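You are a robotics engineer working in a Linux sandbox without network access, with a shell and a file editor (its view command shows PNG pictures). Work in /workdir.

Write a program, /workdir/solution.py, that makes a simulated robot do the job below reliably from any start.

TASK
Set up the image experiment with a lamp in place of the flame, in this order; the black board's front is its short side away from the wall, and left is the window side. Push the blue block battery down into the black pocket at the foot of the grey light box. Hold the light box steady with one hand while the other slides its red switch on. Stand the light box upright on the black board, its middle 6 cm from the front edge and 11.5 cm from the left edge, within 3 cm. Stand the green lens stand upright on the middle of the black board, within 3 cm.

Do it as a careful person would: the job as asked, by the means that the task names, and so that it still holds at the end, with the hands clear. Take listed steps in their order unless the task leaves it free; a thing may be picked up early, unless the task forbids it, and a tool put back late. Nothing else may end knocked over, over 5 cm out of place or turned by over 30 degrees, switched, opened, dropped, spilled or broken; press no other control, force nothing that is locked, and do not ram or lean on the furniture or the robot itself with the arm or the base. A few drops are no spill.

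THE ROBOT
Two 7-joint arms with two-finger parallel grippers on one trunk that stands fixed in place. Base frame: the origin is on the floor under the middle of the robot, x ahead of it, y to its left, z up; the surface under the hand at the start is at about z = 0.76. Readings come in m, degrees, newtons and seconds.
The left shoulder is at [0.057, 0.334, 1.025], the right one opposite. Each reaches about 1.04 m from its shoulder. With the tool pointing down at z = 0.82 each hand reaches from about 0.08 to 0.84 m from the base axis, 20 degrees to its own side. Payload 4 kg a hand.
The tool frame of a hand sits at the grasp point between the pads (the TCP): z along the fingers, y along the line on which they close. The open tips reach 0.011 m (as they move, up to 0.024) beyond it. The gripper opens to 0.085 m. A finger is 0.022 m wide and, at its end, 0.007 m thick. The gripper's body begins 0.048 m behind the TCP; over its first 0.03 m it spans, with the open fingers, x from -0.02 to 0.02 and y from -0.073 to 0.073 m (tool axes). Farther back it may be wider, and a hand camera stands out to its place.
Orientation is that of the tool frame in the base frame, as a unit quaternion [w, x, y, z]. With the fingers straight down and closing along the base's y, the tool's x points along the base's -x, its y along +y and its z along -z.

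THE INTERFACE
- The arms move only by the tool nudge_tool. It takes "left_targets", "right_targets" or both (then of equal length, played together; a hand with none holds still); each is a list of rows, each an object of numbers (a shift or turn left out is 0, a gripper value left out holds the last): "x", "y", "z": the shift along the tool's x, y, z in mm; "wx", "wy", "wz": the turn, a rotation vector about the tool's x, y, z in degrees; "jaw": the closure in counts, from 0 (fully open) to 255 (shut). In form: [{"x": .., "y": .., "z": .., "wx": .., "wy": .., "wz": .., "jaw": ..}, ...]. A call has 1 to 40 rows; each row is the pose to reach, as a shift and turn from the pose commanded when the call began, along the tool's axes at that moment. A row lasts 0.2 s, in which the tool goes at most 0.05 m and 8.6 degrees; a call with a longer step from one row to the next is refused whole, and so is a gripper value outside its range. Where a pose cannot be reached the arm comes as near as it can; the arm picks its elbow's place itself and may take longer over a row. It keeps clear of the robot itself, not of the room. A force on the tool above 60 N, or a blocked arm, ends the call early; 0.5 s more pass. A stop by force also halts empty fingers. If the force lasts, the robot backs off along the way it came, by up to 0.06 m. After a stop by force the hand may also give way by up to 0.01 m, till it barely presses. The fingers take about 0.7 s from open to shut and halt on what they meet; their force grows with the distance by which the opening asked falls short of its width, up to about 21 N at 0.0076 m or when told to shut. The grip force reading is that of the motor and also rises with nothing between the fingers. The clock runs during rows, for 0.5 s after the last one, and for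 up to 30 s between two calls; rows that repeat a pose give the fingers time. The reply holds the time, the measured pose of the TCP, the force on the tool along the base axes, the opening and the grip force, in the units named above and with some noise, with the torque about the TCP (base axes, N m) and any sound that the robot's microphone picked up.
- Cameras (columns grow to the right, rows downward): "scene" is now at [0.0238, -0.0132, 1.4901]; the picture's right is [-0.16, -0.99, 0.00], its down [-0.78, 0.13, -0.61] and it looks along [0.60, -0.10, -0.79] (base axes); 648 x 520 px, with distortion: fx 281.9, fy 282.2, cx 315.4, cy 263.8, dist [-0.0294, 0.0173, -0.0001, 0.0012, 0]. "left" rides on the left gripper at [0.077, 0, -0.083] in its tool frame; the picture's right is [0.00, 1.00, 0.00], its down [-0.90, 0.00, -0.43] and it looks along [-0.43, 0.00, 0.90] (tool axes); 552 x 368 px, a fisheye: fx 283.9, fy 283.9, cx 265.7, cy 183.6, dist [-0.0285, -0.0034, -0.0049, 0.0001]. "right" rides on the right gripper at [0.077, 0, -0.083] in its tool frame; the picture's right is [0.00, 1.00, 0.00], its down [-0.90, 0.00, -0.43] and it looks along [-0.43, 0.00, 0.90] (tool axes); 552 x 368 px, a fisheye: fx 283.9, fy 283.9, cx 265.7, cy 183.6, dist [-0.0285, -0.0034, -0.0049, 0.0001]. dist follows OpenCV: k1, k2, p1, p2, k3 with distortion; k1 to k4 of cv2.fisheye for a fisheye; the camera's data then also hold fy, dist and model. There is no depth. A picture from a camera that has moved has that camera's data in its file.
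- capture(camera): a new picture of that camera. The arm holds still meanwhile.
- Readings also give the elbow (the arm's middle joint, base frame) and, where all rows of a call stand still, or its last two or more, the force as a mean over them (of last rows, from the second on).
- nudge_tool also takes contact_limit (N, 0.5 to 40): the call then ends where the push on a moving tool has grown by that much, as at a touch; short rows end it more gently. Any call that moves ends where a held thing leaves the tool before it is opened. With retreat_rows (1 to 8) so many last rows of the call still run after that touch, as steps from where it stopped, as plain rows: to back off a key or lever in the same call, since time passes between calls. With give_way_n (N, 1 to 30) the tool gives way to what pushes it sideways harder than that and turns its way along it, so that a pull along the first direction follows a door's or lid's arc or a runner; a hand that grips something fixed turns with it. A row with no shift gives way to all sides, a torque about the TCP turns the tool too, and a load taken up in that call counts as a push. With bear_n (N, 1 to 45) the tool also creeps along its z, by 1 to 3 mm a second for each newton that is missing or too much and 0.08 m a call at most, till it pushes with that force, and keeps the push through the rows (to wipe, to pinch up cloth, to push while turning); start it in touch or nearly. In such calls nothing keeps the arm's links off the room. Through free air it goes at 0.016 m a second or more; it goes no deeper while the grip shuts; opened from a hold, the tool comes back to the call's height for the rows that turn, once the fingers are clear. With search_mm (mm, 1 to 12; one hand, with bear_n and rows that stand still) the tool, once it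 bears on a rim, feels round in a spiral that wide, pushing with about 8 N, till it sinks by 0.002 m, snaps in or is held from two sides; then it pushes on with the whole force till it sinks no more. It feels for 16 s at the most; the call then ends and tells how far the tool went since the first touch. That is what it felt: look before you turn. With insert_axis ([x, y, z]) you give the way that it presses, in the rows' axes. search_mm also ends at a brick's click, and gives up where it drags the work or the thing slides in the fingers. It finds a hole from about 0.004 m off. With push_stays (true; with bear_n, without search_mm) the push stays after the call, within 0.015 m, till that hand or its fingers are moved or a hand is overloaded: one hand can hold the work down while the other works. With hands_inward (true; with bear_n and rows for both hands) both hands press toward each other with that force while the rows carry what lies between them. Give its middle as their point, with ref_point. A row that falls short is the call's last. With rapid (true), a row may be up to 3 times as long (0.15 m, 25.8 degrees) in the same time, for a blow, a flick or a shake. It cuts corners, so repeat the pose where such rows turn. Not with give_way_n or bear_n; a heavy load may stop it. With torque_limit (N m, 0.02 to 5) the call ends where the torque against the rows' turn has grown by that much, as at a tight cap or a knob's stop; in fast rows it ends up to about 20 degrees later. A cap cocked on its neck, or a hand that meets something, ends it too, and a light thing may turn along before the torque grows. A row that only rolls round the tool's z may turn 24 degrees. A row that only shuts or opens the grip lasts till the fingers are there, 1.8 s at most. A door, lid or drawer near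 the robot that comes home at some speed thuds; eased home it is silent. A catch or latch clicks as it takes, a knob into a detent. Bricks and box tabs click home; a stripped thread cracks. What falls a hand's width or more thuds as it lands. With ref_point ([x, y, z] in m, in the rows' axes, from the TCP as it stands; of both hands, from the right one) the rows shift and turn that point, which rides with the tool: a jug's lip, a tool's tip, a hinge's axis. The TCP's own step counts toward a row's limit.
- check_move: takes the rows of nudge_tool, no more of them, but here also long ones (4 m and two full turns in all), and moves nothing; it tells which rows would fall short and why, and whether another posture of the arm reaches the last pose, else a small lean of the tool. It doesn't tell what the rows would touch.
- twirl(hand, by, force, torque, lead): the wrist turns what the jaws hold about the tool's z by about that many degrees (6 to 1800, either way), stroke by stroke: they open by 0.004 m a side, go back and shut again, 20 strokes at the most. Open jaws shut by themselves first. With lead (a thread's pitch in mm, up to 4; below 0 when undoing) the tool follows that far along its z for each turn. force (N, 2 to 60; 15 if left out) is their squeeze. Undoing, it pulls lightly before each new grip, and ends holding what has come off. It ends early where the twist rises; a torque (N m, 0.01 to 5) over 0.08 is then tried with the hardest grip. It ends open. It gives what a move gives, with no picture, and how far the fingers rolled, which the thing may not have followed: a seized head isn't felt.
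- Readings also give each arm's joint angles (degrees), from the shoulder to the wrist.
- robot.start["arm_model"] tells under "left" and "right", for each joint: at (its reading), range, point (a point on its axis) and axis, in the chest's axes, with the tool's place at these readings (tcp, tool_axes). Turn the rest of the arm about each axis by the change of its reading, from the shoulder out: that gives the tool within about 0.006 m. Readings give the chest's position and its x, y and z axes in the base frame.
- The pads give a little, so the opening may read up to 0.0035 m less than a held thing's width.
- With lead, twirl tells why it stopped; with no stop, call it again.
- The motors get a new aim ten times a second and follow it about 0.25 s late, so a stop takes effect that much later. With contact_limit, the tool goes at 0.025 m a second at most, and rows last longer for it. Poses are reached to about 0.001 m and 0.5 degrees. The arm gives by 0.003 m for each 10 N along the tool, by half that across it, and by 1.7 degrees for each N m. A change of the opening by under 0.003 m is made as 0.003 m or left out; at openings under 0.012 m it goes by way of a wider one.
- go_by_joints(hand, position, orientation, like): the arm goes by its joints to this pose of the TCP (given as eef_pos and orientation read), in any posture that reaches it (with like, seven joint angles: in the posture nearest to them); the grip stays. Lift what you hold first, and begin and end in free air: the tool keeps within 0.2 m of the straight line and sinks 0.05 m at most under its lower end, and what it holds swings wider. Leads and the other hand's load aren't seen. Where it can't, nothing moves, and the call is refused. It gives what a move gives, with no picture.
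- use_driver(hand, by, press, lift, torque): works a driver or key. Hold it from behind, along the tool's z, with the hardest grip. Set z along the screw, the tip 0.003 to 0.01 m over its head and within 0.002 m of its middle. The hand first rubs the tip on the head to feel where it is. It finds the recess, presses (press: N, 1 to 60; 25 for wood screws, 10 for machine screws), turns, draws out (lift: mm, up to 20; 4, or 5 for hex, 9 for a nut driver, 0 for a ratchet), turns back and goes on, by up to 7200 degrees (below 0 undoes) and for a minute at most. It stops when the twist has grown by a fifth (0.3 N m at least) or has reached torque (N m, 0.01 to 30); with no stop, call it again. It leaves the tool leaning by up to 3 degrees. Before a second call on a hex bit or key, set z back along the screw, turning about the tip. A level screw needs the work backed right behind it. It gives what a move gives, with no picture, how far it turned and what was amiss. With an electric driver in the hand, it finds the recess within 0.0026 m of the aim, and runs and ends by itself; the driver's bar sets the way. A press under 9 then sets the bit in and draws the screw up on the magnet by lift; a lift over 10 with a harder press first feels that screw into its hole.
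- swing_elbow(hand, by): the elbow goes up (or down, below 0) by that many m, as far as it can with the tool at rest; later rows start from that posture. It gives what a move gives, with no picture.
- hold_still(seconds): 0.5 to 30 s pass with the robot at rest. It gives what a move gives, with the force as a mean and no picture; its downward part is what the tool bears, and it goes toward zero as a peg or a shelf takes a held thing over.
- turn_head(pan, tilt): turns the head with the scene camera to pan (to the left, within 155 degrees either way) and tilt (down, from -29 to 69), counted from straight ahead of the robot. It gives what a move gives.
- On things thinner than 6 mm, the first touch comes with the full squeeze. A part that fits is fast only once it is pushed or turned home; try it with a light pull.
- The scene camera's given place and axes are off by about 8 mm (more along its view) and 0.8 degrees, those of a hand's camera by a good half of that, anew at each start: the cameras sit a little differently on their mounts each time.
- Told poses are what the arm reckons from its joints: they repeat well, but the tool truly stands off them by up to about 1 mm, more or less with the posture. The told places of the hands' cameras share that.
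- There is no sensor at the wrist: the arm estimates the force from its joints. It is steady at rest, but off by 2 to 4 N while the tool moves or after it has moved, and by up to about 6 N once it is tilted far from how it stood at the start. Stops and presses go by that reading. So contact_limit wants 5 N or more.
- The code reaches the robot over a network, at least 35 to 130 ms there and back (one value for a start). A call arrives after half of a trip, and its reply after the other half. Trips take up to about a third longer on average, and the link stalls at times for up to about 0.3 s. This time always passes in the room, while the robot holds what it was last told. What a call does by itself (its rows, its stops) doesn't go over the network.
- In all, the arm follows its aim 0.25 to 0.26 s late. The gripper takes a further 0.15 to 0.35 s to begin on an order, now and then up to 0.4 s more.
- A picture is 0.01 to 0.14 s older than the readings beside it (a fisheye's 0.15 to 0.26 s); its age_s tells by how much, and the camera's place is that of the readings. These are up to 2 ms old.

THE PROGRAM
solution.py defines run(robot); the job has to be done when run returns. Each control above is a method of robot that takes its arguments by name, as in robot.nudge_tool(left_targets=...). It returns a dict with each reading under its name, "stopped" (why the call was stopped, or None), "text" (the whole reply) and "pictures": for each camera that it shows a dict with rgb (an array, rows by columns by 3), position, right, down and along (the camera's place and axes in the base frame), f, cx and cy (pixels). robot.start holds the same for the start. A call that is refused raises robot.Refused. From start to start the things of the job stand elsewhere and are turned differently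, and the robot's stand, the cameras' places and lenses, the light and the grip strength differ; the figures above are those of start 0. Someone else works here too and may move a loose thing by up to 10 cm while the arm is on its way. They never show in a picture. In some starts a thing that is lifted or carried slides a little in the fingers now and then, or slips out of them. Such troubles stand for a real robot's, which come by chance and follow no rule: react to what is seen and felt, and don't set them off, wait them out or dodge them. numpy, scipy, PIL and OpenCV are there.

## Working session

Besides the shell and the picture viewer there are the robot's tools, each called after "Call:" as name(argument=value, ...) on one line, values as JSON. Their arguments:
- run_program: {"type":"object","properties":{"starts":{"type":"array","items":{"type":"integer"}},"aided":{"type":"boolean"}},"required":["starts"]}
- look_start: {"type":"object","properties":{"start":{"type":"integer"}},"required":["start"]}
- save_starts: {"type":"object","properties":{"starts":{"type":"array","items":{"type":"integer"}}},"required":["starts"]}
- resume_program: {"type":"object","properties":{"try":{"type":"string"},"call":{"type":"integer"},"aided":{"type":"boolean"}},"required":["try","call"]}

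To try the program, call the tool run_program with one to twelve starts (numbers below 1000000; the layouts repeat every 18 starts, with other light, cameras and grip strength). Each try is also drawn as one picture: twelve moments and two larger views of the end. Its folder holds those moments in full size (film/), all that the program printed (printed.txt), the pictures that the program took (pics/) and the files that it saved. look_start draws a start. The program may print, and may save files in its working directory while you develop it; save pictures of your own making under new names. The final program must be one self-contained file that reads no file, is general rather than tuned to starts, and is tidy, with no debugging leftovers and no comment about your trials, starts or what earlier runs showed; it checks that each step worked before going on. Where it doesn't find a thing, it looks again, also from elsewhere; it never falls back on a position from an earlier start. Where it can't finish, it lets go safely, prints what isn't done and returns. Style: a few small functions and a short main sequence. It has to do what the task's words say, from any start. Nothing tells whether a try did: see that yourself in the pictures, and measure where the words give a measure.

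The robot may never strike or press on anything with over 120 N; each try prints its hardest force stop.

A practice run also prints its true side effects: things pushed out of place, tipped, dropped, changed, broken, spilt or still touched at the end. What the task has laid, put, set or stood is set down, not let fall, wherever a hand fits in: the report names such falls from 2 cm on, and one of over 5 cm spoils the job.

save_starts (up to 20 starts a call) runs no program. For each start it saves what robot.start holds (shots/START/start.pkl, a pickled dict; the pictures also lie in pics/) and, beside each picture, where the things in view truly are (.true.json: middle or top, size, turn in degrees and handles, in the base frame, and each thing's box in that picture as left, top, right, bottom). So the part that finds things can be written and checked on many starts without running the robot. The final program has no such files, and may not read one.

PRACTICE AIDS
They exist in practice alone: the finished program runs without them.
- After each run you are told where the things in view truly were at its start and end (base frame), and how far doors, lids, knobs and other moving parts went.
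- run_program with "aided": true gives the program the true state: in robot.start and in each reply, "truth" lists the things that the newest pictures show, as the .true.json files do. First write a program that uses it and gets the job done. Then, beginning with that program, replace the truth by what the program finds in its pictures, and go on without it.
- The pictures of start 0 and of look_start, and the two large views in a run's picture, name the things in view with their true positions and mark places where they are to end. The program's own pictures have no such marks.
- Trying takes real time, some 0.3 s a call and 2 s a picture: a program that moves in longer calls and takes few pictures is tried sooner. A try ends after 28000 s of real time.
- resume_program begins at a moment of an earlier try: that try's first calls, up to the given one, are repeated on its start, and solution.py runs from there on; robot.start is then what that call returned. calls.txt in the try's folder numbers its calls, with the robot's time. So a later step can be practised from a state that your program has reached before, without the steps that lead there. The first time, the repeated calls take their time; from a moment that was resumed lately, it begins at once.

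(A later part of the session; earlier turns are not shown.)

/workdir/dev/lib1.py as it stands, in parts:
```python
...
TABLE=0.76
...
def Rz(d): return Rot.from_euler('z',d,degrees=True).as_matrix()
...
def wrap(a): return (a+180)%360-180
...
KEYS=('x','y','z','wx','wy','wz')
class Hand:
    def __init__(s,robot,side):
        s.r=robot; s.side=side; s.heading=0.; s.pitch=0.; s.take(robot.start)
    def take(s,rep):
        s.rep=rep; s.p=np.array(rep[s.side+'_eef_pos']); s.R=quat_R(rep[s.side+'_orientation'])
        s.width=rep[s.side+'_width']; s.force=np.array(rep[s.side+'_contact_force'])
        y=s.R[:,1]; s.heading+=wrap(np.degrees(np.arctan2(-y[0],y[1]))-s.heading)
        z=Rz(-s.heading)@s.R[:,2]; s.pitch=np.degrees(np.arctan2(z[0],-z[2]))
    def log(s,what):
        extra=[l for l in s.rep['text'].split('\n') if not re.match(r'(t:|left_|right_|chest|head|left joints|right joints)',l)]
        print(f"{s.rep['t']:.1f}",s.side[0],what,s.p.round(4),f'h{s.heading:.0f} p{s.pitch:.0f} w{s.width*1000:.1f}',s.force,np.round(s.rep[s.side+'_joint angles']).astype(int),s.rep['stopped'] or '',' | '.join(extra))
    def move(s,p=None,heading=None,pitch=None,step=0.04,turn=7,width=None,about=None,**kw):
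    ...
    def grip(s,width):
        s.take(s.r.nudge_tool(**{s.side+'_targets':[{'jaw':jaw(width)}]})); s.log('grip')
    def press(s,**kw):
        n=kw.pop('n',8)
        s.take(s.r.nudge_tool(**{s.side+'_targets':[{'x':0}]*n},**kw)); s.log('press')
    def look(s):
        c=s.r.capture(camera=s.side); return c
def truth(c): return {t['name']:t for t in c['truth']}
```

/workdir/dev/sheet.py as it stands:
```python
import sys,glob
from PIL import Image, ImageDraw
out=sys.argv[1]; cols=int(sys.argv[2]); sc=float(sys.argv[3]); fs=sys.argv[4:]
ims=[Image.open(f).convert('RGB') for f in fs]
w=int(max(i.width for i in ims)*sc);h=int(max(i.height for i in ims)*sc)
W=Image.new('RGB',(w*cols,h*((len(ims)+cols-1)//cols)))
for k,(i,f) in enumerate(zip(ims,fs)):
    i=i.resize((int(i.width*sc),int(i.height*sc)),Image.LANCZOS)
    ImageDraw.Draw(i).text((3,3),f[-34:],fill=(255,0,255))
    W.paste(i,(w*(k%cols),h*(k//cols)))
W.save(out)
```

View /workdir/pics/a.png

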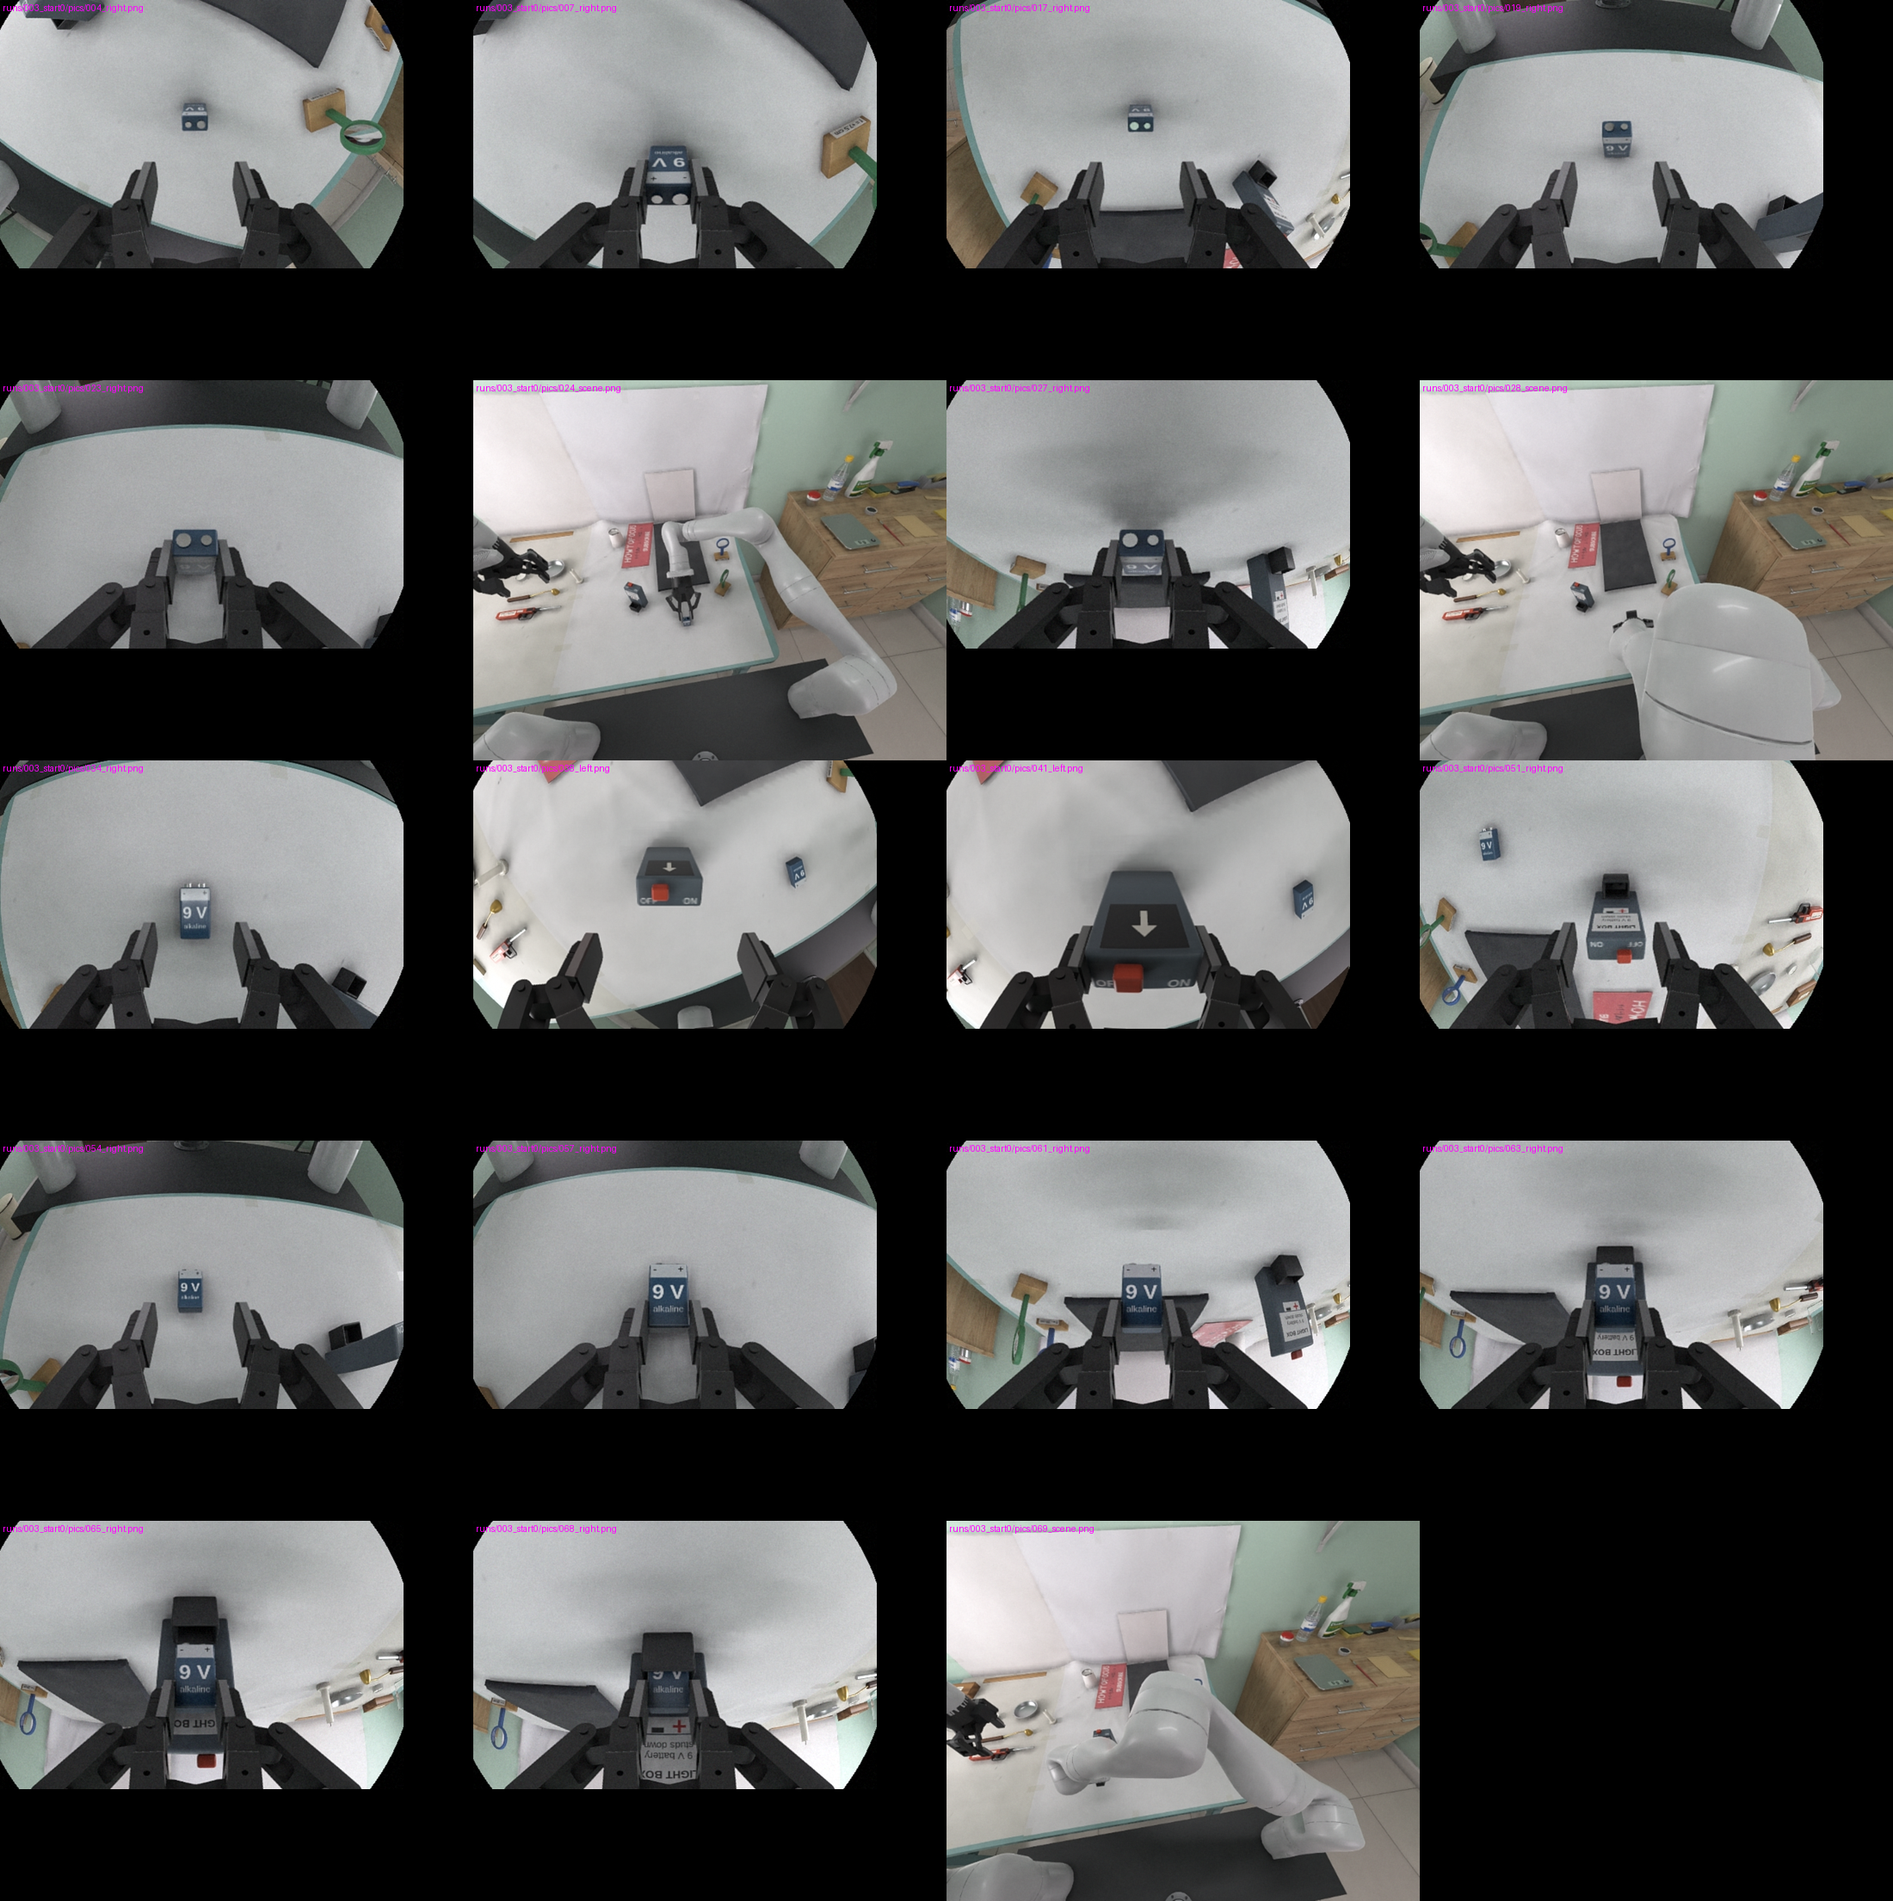

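```bash
cd /workdir; cat dev/lib1.py > solution.py; cat >> solution.py <<'E'
U=np.array([0,0,1.])
def run(robot):
    L,R=Hand(robot,'left'),Hand(robot,'right')  if 'left_eef_pos' in robot.start else (None,None)
E
cat dev/lib1.py > solution.py; cat >> solution.py <<'E'
U=np.array([0,0,1.])
def run(robot):
    robot.start.update(robot.hold_still(seconds=0.5))
    L,R=Hand(robot,'left'),Hand(robot,'right')
    L.heading=270
    work=np.array([0.46,0.19,TABLE])
    ax=list(map(float,R.R.T@-U))
    R.press(n=15,bear_n=15,insert_axis=ax); print(truth(R.look())['block battery'])
    R.press(n=15,bear_n=30,insert_axis=ax); print(truth(R.look())['block battery'])
    R.grip(0.05); R.move(R.p+[-0.03,0,0.04],step=0.02); print(truth(R.look())['block battery'])
    R.move(work+[-0.04,-0.08,0.22],0,10); R.look()
    L.move(work+[0,0.13,0.14],270,50,width=0.06); L.look()
    L.move(work+[0,0.035,0.08],step=0.02); L.grip(0); L.look()
    sw=np.array(truth(R.look())['light box switch']['centre'])
    R.move(sw+U*0.06,0,0,width=0.03); R.look(); robot.capture(camera='scene')
    R.move(sw+U*0.021,step=0.02); R.grip(0.02); R.look()
    R.move(sw+U*0.021+[0,-0.025,0],contact_limit=12,step=0.002); print(truth(R.look())['light box switch'])
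    R.move(R.p+[0,0.003,0]);R.move(R.p+U*0.06); R.look()
    L.grip(0.06); L.move(work+[0,0.13,0.14]); L.move([0.4,0.45,1.0],270,0)
    R.move(work+[0.05,-0.05,0.2],-180,0,width=0.085); R.look()
    R.move(work+[0.0,0.0,0.2],-180,0); R.look()
    R.move(work+[-0.04,0,0.2],-180,-30); R.look()
    R.move(work+[0.1,0,0.14],-180,10); R.look()
E
```

```text
(no output)
```

Call:
resume_program(try="003_start0", call=58, aided=true)

```text
start 0: the program ran to its end; ended at 131 s after 39 calls; force stops 0; side effects: none; picture: runs/004_start0/film.png
truly, at the start (base frame, m): block battery middle [0.405, -0.011, 0.784], turned -63.0 degrees; light box battery well top [0.456, 0.191, 0.764], turned -120.0 degrees; light box middle [0.469, 0.183, 0.818], turned -120.0 degrees; light box switch middle [0.487, 0.182, 0.882], slid to 0.0 (shut 0.0, open 0.016); base board middle [0.742, -0.001, 0.768], turned 92.0 degrees; medium-focus convex lens stand middle [0.492, -0.167, 0.82], turned 137.0 degrees; concave lens stand middle [0.67, -0.2, 0.82], turned -90.0 degrees
truly, at the end (base frame, m): block battery middle [0.432, 0.192, 0.789], turned -90.0 degrees; light box battery well top [0.431, 0.19, 0.764], turned -90.0 degrees; light box middle [0.446, 0.19, 0.818], turned -90.0 degrees; light box switch middle [0.462, 0.182, 0.882], slid to 0.016 (shut 0.0, open 0.016); base board middle [0.742, -0.001, 0.768], turned 92.0 degrees; medium-focus convex lens stand middle [0.492, -0.167, 0.82], turned 137.0 degrees; candle middle [0.63, 0.44, 0.804], turned -70.0 degrees; lighter trigger middle [0.488, 0.616, 0.77], slid to -0.0 (shut 0.0, open 0.008); gas lighter middle [0.493, 0.601, 0.77], turned -90.0 degrees; card sign middle [0.829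, 0.191, 0.764], turned -90.0 degrees; candle snuffer middle [0.579, 0.614, 0.774], turned -86.0 degrees; steel dish middle [0.71, 0.57, 0.771], turned -90.0 degrees; concave lens stand middle [0.67, -0.2, 0.82], turned -90.0 degrees; tealight middle [0.69, 0.7, 0.771], turned -90.0 degrees
truly, parts that move: light box switch slides from 0 (shut) to 16 (open) mm: 0 at the start, 0 to 16 on the way, 16 at the end; lighter trigger slides from 0 (shut) to 8 (open) mm: -0 at the start, -0 to -0 on the way, -0 at the end; lens slit turns from 55 (shut) to 0 (open) degrees: 55 at the start, 55 to 55 on the way, 55 at the end
9, 'foot_top_z': [0.764, 0.813]}
94.8 r grip [0.4174 0.192  0.8142] h-0 p36 w50.8 [-0.6  1.5  1. ] [73 51  3 84 50 44 71]  
96.0 r move err 18.9 [0.3862 0.1904 0.8354] h-0 p35 w50.4 [0.9 0.7 1. ] [74 48  0 85 48 48 72]  
{'name': 'block battery', 'centre': [0.432, 0.191, 0.789], 'size': [0.026, 0.018, 0.048], 'yaw': -90.0, 'tilt': 180, 'foot_top_z': [0.764, 0.813]}
97.8 r move err 0.8 [0.4207 0.1102 0.9802] h0 p10 w50.4 [0.3 1.1 1.2] [ 44  35 -20  72  21  70 114]  
100.2 l move err 1.2 [0.4607 0.3202 0.901 ] h270 p50 w60.4 [ 1.9  2.8 -1.5] [-28  40   3 103 -45  75 -32]  
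102.2 l move err 1.9 [0.4585 0.2245 0.839 ] h270 p50 w60.4 [ 2.5  4.1 -2.1] [-20  44  -2 112 -56  59 -26]  
104.1 l grip [0.4584 0.2249 0.8392] h270 p50 w30.0 [ 2.3  4.1 -2.1] [-20  44  -2 112 -56  59 -26]  
105.7 r move err 1.5 [0.4618 0.1977 0.9405] h0 p0 w29.6 [-0.4  1.   1.1] [ 48  58 -20  35  18  90 121]  
107.0 r move err 0.8 [0.4618 0.1973 0.9033] h-0 p-0 w29.6 [-0.7  0.9  0.6] [ 46  58 -21  41  18  83 120]  
108.2 r grip [0.4618 0.1973 0.9036] h0 p0 w19.6 [-0.6  0.9  0.1] [ 46  58 -21  41  18  83 120]  
111.6 r move err 2.5 [0.4616 0.1755 0.9031] h0 p0 w20.4 [-0.4  5.8 -0.4] [ 44  55 -21  48  18  80 120]  heard: click
{'name': 'light box switch', 'centre': [0.462, 0.179, 0.882], 'handles': [[0.462, 0.179, 0.882]], 'moves': 'slides', 'axis': [0.0, -1.0, -0.01], 'now': 0.016, 'shut_open': [0.0, 0.016]}
112.5 r move err 1.5 [0.4621 0.1771 0.9035] h0 p0 w20.0 [-1.   3.3  0.8] [ 44  56 -21  47  18  80 120]  
113.6 r move err 0.6 [0.4617 0.1767 0.9636] h-0 p0 w19.6 [0.  0.8 1.2] [ 45  54 -21  39  17  89 121]  
115.1 l grip [0.4584 0.2249 0.8397] h270 p50 w60.4 [ 2.8  2.6 -2.9] [-20  44  -2 112 -56  59 -27]  
116.4 l move err 1.3 [0.4611 0.3201 0.8994] h270 p50 w60.4 [ 1.8  1.3 -3.4] [-28  40   3 103 -45  75 -33]  
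118.6 l move err 1.4 [0.4008 0.4511 0.9997] h270 p0 w60.4 [1.1 0.2 0.6] [ -7  10  15 105  -3  66 -66]  
125.1 r move err 0.8 [0.5094 0.1395 0.9601] h-180 p0 w85.2 [0.4 1.1 0.1] [ 49  53  11  39  -9  89 -42]  
126.2 r move err 1.0 [0.4608 0.19   0.9606] h-180 p-0 w85.2 [-0.3  0.5  0.2] [ 55  54  11  36  -9  90 -49]  
128.2 r move err 1.1 [0.4191 0.1906 0.96  ] h-180 p-30 w85.2 [-0.3  0.9  0.7] [ 82  41  26  74  12  55 -70]  
130.6 r move err 29.7 [0.5325 0.1884 0.9111] h-180 p2 w85.2 [-0.2  1.5  2.4] [ 47  73   9   4 -10 105 -47]  right hand out of reach, approached as far as the arm can: row 5 (row 5: joint 4 at its end (1 is at the shoulder); short by 0.005 m and 1.0 degrees)
```

```bash
cd /workdir; cut -c1-330 runs/004_start0/printed.txt | head -4;  ls runs/004_start0/pics/*.png | tr '\n' ' ' | sed 's#runs/004_start0/pics/##g'; python3 dev/sheet.py pics/a.png 4 0.7 $(ls runs/004_start0/pics/*.png | tail -n 12)
```

```text
89.0 r press [0.4169 0.1913 0.8188] h-0 p36 w26.4 [-1.   0.5 13.1] [72 51  2 84 49 44 73]  
{'name': 'block battery', 'centre': [0.432, 0.191, 0.789], 'size': [0.026, 0.018, 0.048], 'yaw': -91.0, 'tilt': 179, 'foot_top_z': [0.764, 0.813]}
92.8 r press [0.4175 0.1919 0.8147] h-0 p36 w26.4 [-4.9 -4.1 29.4] [73 51  3 84 50 44 72]  
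{'name': 'block battery', 'centre': [0.432, 0.192, 0.789], 'size': [0.026, 0.018, 0.048], 'yaw': -90.0, 'tilt': 179, 'foot_top_z': [0.764, 0.813]}
071_scene.png 074_right.png 077_right.png 080_right.png 083_right.png 085_left.png 089_left.png 090_right.png 092_right.png 093_scene.png 096_right.png 099_right.png 102_right.png 110_right.png 112_right.png 114_right.png 116_right.png 
```

View /workdir/pics/a.png

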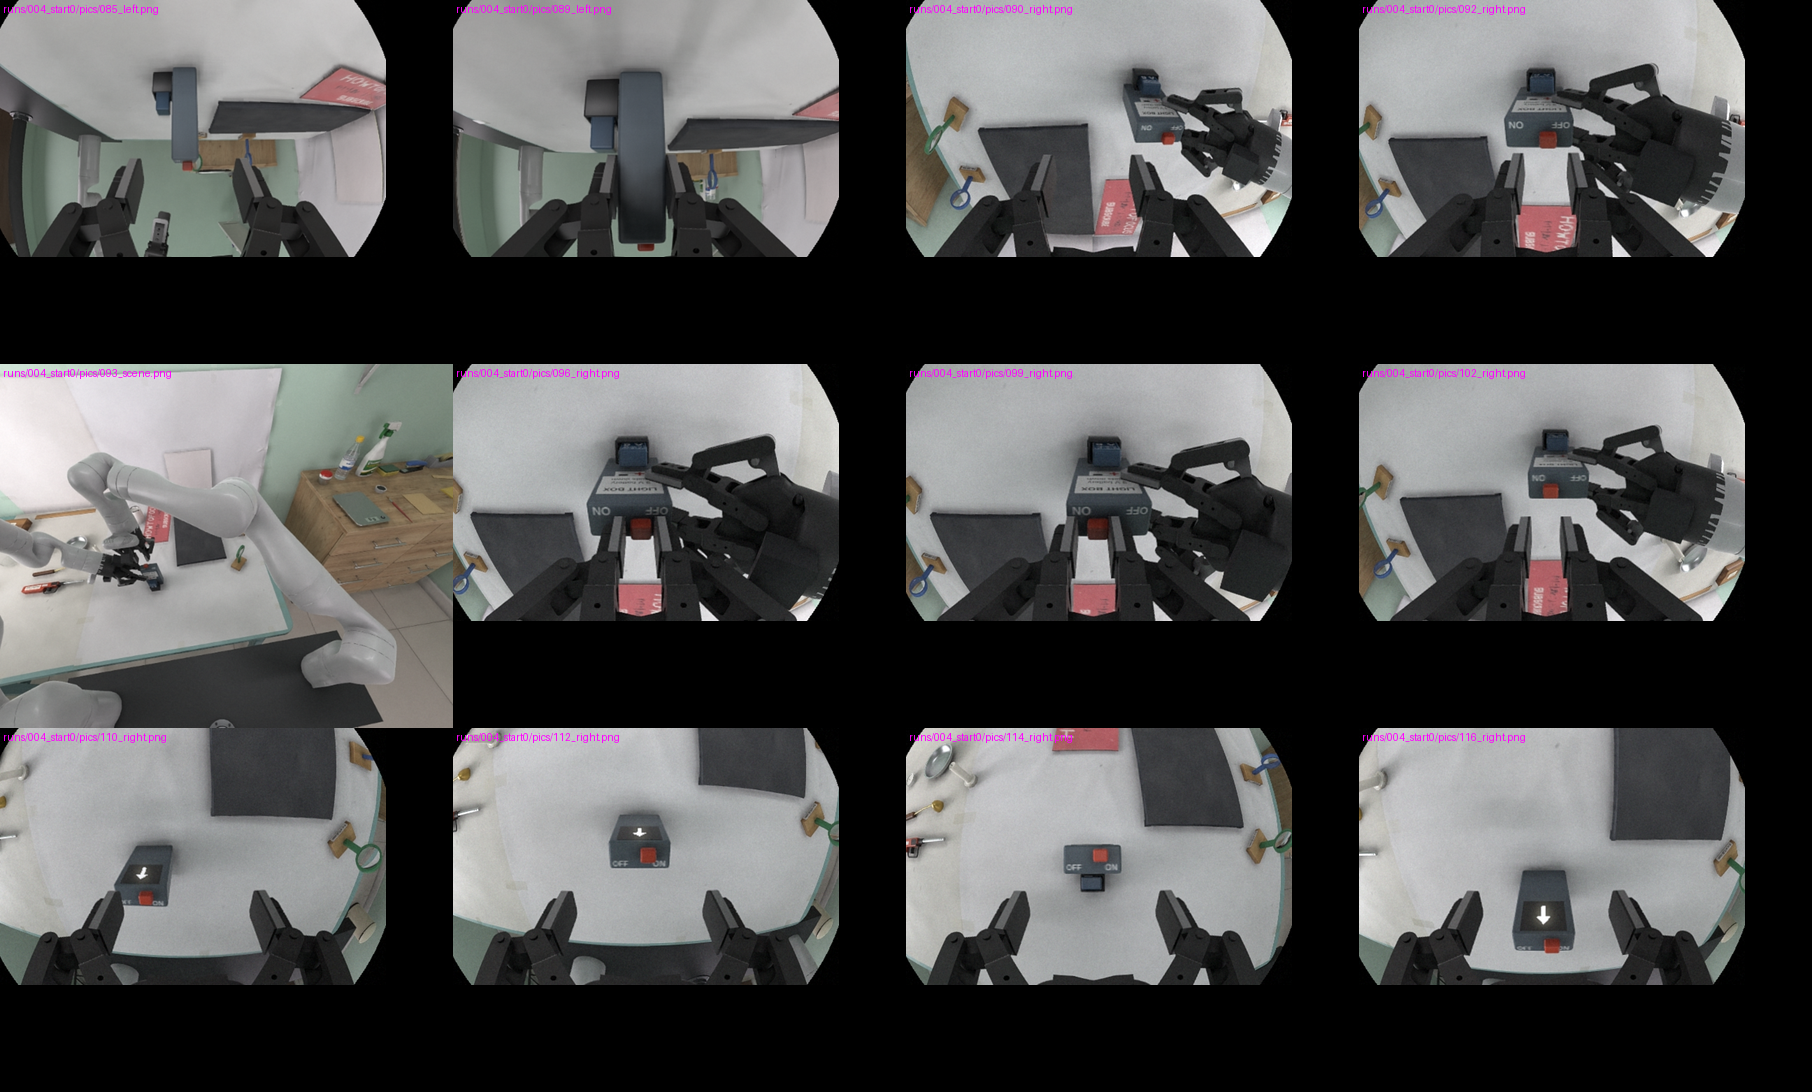

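```bash
cd /workdir; python3 - <<'E'
s=open('dev/lib1.py').read()
s=s.replace("""        c=s.r.capture(camera=s.side); return c""","""        c=s.r.capture(camera=s.side)
        LOG.append(dict(side=s.side,pic=c['pictures'][s.side],truth=c.get('truth'),p=s.p,R=s.R,width=s.width,tag=tag))
        return c""").replace("def look(s):","def look(s,tag=''):").replace("class Hand:","LOG=[]\nclass Hand:")
s=s.replace("s.rep['stopped'] or '',' | '.join(extra))","' | '.join(extra)[:200])")
open('dev/lib1.py','w').write(s)
E
cat dev/lib1.py > solution.py; cat >> solution.py <<'E'
U=np.array([0,0,1.])
LENS='medium-focus convex lens stand'
def short(t): return (t['centre'],t.get('yaw'),t.get('tilt'))
def see(H,name,tag=''):
    t=truth(H.look(tag or name)).get(name); print('   see',name,t and short(t)); return t
def run(robot):
    try: job(robot)
    finally: pickle.dump(LOG,open('log.pkl','wb'))
def job(robot):
    L,R=Hand(robot,'left'),Hand(robot,'right')
    T=truth(robot.start)
    bat=T['block battery']; box=T['light box']; lens=T[LENS]
    flip=np.array([0.33,-0.03,TABLE]); work=np.array([0.42,0.13,TABLE])
    L.move([0.4,0.4,1.05],30)
    R.move([0.36,-0.1,1.1],-180); R.look('survey')
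    for k in range(2):
        c=np.r_[bat['centre'][:2],TABLE]
        h0=bat['yaw']+90; h0=h0-360 if h0>20 else h0
        h1=0
        if h0<-120: h0,h1=(h0,-180) if False else (h0,0)
        if h0<-270: h0+=180; h1=-180
        R.move(c+U*0.17,h0,0,width=0.05); bat=see(R,'block battery')
    c=np.r_[bat['centre'][:2],TABLE]
    R.move(c+U*0.09); see(R,'block battery'); R.move(c+U*0.05); R.grip(0); see(R,'block battery','held')
    R.move(c+U*0.07,step=0.01); R.move(flip+U*0.07,h1,step=0.02); see(R,'block battery','held'); R.move(flip+U*0.04,contact_limit=5); R.grip(0.05); R.move(flip+U*0.13)
    R.move(flip+U*0.13,0); see(R,'block battery')
    # box
    R.move([0.33,-0.2,1.0],0,0)
    for k in range(2):
        yaw=box['yaw']; bc=np.r_[box['centre'][:2],TABLE]+Rz(yaw)@[0,0.0135,0]
        h0=(yaw+90)%180; h0+=180*(h0<20)
        h1=h0+wrap(-90-yaw)
        if h1<0: h0+=180;h1+=180
        L.move(bc+U*0.22,h0,0); box=see(L,'light box')
    bc=np.r_[box['centre'][:2],TABLE]+Rz(yaw)@[0,0.0135,0]
    L.move(bc+U*0.16); see(L,'light box'); L.move(bc+U*0.105); L.grip(0); see(L,'light box','held')
    L.move(bc+U*0.125,step=0.01); L.move(work+U*0.125,h1,step=0.02); see(L,'light box','held'); L.move(work+U*0.095,contact_limit=5); L.grip(0.085); L.move(work+U*0.22)
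    L.move([0.4,0.45,1.0],270,0)
    R.move(work+[-0.03,-0.02,0.19],0,0); see(R,'light box')
    R.move(work+[-0.02,-0.03,0.17],-50,0); see(R,'light box')
    R.move(work+[0.02,-0.03,0.19],-110,0); see(R,'light box')
    R.move(work+[-0.03,0,0.19],0,-25); see(R,'light box')
    R.move(work+[-0.07,0,0.11],0,30); see(R,'light box')
    R.move(work+[-0.07,-0.05,0.17],0,0)
    # tip 1
    R.move(flip+[0.03,0,0.13],0,-25); c=np.r_[see(R,'block battery')['centre'][:2],TABLE]
    R.move(c+[0.04,0,0.08],0,-55); see(R,'block battery')
    R.move(c+[0.018,0,0.04],step=0.02); R.grip(0); see(R,'block battery','held')
    R.move(c+[0.018,0,0.06],step=0.02); R.move(c+[-0.015,0,0.045],0,35); see(R,'block battery','held')
    R.move(c+[-0.015,0,0.022],contact_limit=5); R.grip(0.05); R.move(c+[-0.015,0,0.08]); see(R,'block battery')
    R.move(c+[0.02,0,0.08],0,-25)
    c=np.r_[see(R,'block battery')['centre'][:2],TABLE]
    # tip 2
    R.move(c+[0.05,0,0.06],0,-55); see(R,'block battery')
    R.move(c+[0.03,0,0.024],step=0.02); R.grip(0); see(R,'block battery','held')
    R.move(c+[0.03,0,0.06],step=0.02); R.move(c+[0,0,0.10],0,35); see(R,'block battery','held')
    R.move(work+[-0.09,-0.03,0.095],step=0.02); see(R,'block battery','held')
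    well=np.array(truth(R.look('held'))['light box battery well']['top'])
    above=np.r_[well[:2],TABLE]+[-0.024+0.00875,0,0.095]
    R.move(above,step=0.01); see(R,'block battery','held')
    R.move(above-U*0.045,contact_limit=10); see(R,'block battery','held')
    R.grip(0.05); R.move(R.p+[-0.03,0,0.04],step=0.02); see(R,'block battery','in')
    R.move(work+[-0.04,-0.06,0.2],0,10); see(R,'light box')
    L.move(work+[0,0.13,0.14],270,50,width=0.06); see(L,'light box')
    L.move(work+[0,0.035,0.08],step=0.02); L.grip(0)
    sw=np.array(see(R,'light box switch')['centre'])
    R.move(sw+U*0.06,0,0,width=0.03); R.look('switch')
    R.move(sw+U*0.021,step=0.02); R.grip(0.02)
    R.move(sw+U*0.021+[0,-0.025,0],contact_limit=12,step=0.002)
    R.move(R.p+[0,0.004,0]);R.move(R.p+U*0.06); see(R,'light box switch')
    R.move([0.45,-0.2,1.1],-180,0,width=0.085); R.look('board')
    L.grip(0.06); L.move(work+[0,0.13,0.14]); L.move(work+[0,0.05,0.24],180,-25,width=0.085); box=see(L,'light box')
    board=see(R,'base board'); b=np.r_[board['centre'][:2],TABLE]; byaw=(board['yaw'])%180-90
    goal=b+Rz(byaw)@[-0.15,0,0]
    L.move(work+[-0.02,0,0.16]); see(L,'light box'); L.move(work+[-0.003,0,0.105]); L.grip(0); see(L,'light box','held')
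    L.move(L.p+U*0.035,step=0.01); L.move(goal+U*0.14,180+byaw,step=0.02); see(L,'light box','held')
    L.move(goal+U*0.11,contact_limit=5); L.grip(0.085); L.move(L.p+[-0.03,0,0.08]); see(L,'light box')
    L.move([0.4,0.35,1.05])
    for k in range(2):
        c=np.r_[lens['centre'][:2],TABLE]; h=-180+(lens['yaw']+90+90)%180-90
        R.move(c+U*0.22+Rz(h)@[0.04,0,0],h,-35 if k else -10); lens=see(R,LENS)
    c=np.r_[lens['centre'][:2],TABLE]
    R.move(c+U*0.15+Rz(h)@[0.03,0,0]); see(R,LENS); R.move(c+U*0.098+Rz(h)@[0.005,0,0],step=0.02); R.grip(0); see(R,LENS,'held')
    R.move(R.p+U*0.04,step=0.01); R.move(np.r_[c[0]+0.02,(c[1]+b[1])/2-0.03,R.p[2]],-180+byaw,step=0.02)
    R.move(np.r_[b[0]-0.005,b[1]-0.08,R.p[2]+0.0],step=0.02); R.move(np.r_[b[0]-0.005,b[1],R.p[2]],step=0.02); see(R,LENS,'held')
    R.move(R.p-U*0.04,contact_limit=5); R.grip(0.085); R.move(R.p+[-0.04,0,0.06]); see(R,LENS)
    R.move([0.55,-0.15,1.1],-180,-20); R.look('end')
E
python3 - <<'E'
s=open('/workdir/solution.py').read()
# keep the lens clear of the neighbours in this rough version: carry it above them
s=s.replace("R.move(R.p+U*0.04,step=0.01); R.move(np.r_[c[0]+0.02,(c[1]+b[1])/2-0.03,R.p[2]],-180+byaw,step=0.02)\n    R.move(np.r_[b[0]-0.005,b[1]-0.08,R.p[2]+0.0],step=0.02); R.move(np.r_[b[0]-0.005,b[1],R.p[2]],step=0.02); see(R,LENS,'held')",
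"R.move(R.p+U*0.16,step=0.02); R.move(np.r_[b[0]-0.005,b[1],R.p[2]],-180+byaw,step=0.02); see(R,LENS,'held'); R.move(R.p-U*0.12,step=0.02)")
open('/workdir/solution.py','w').write(s)
E
```

```text
(no output)
```

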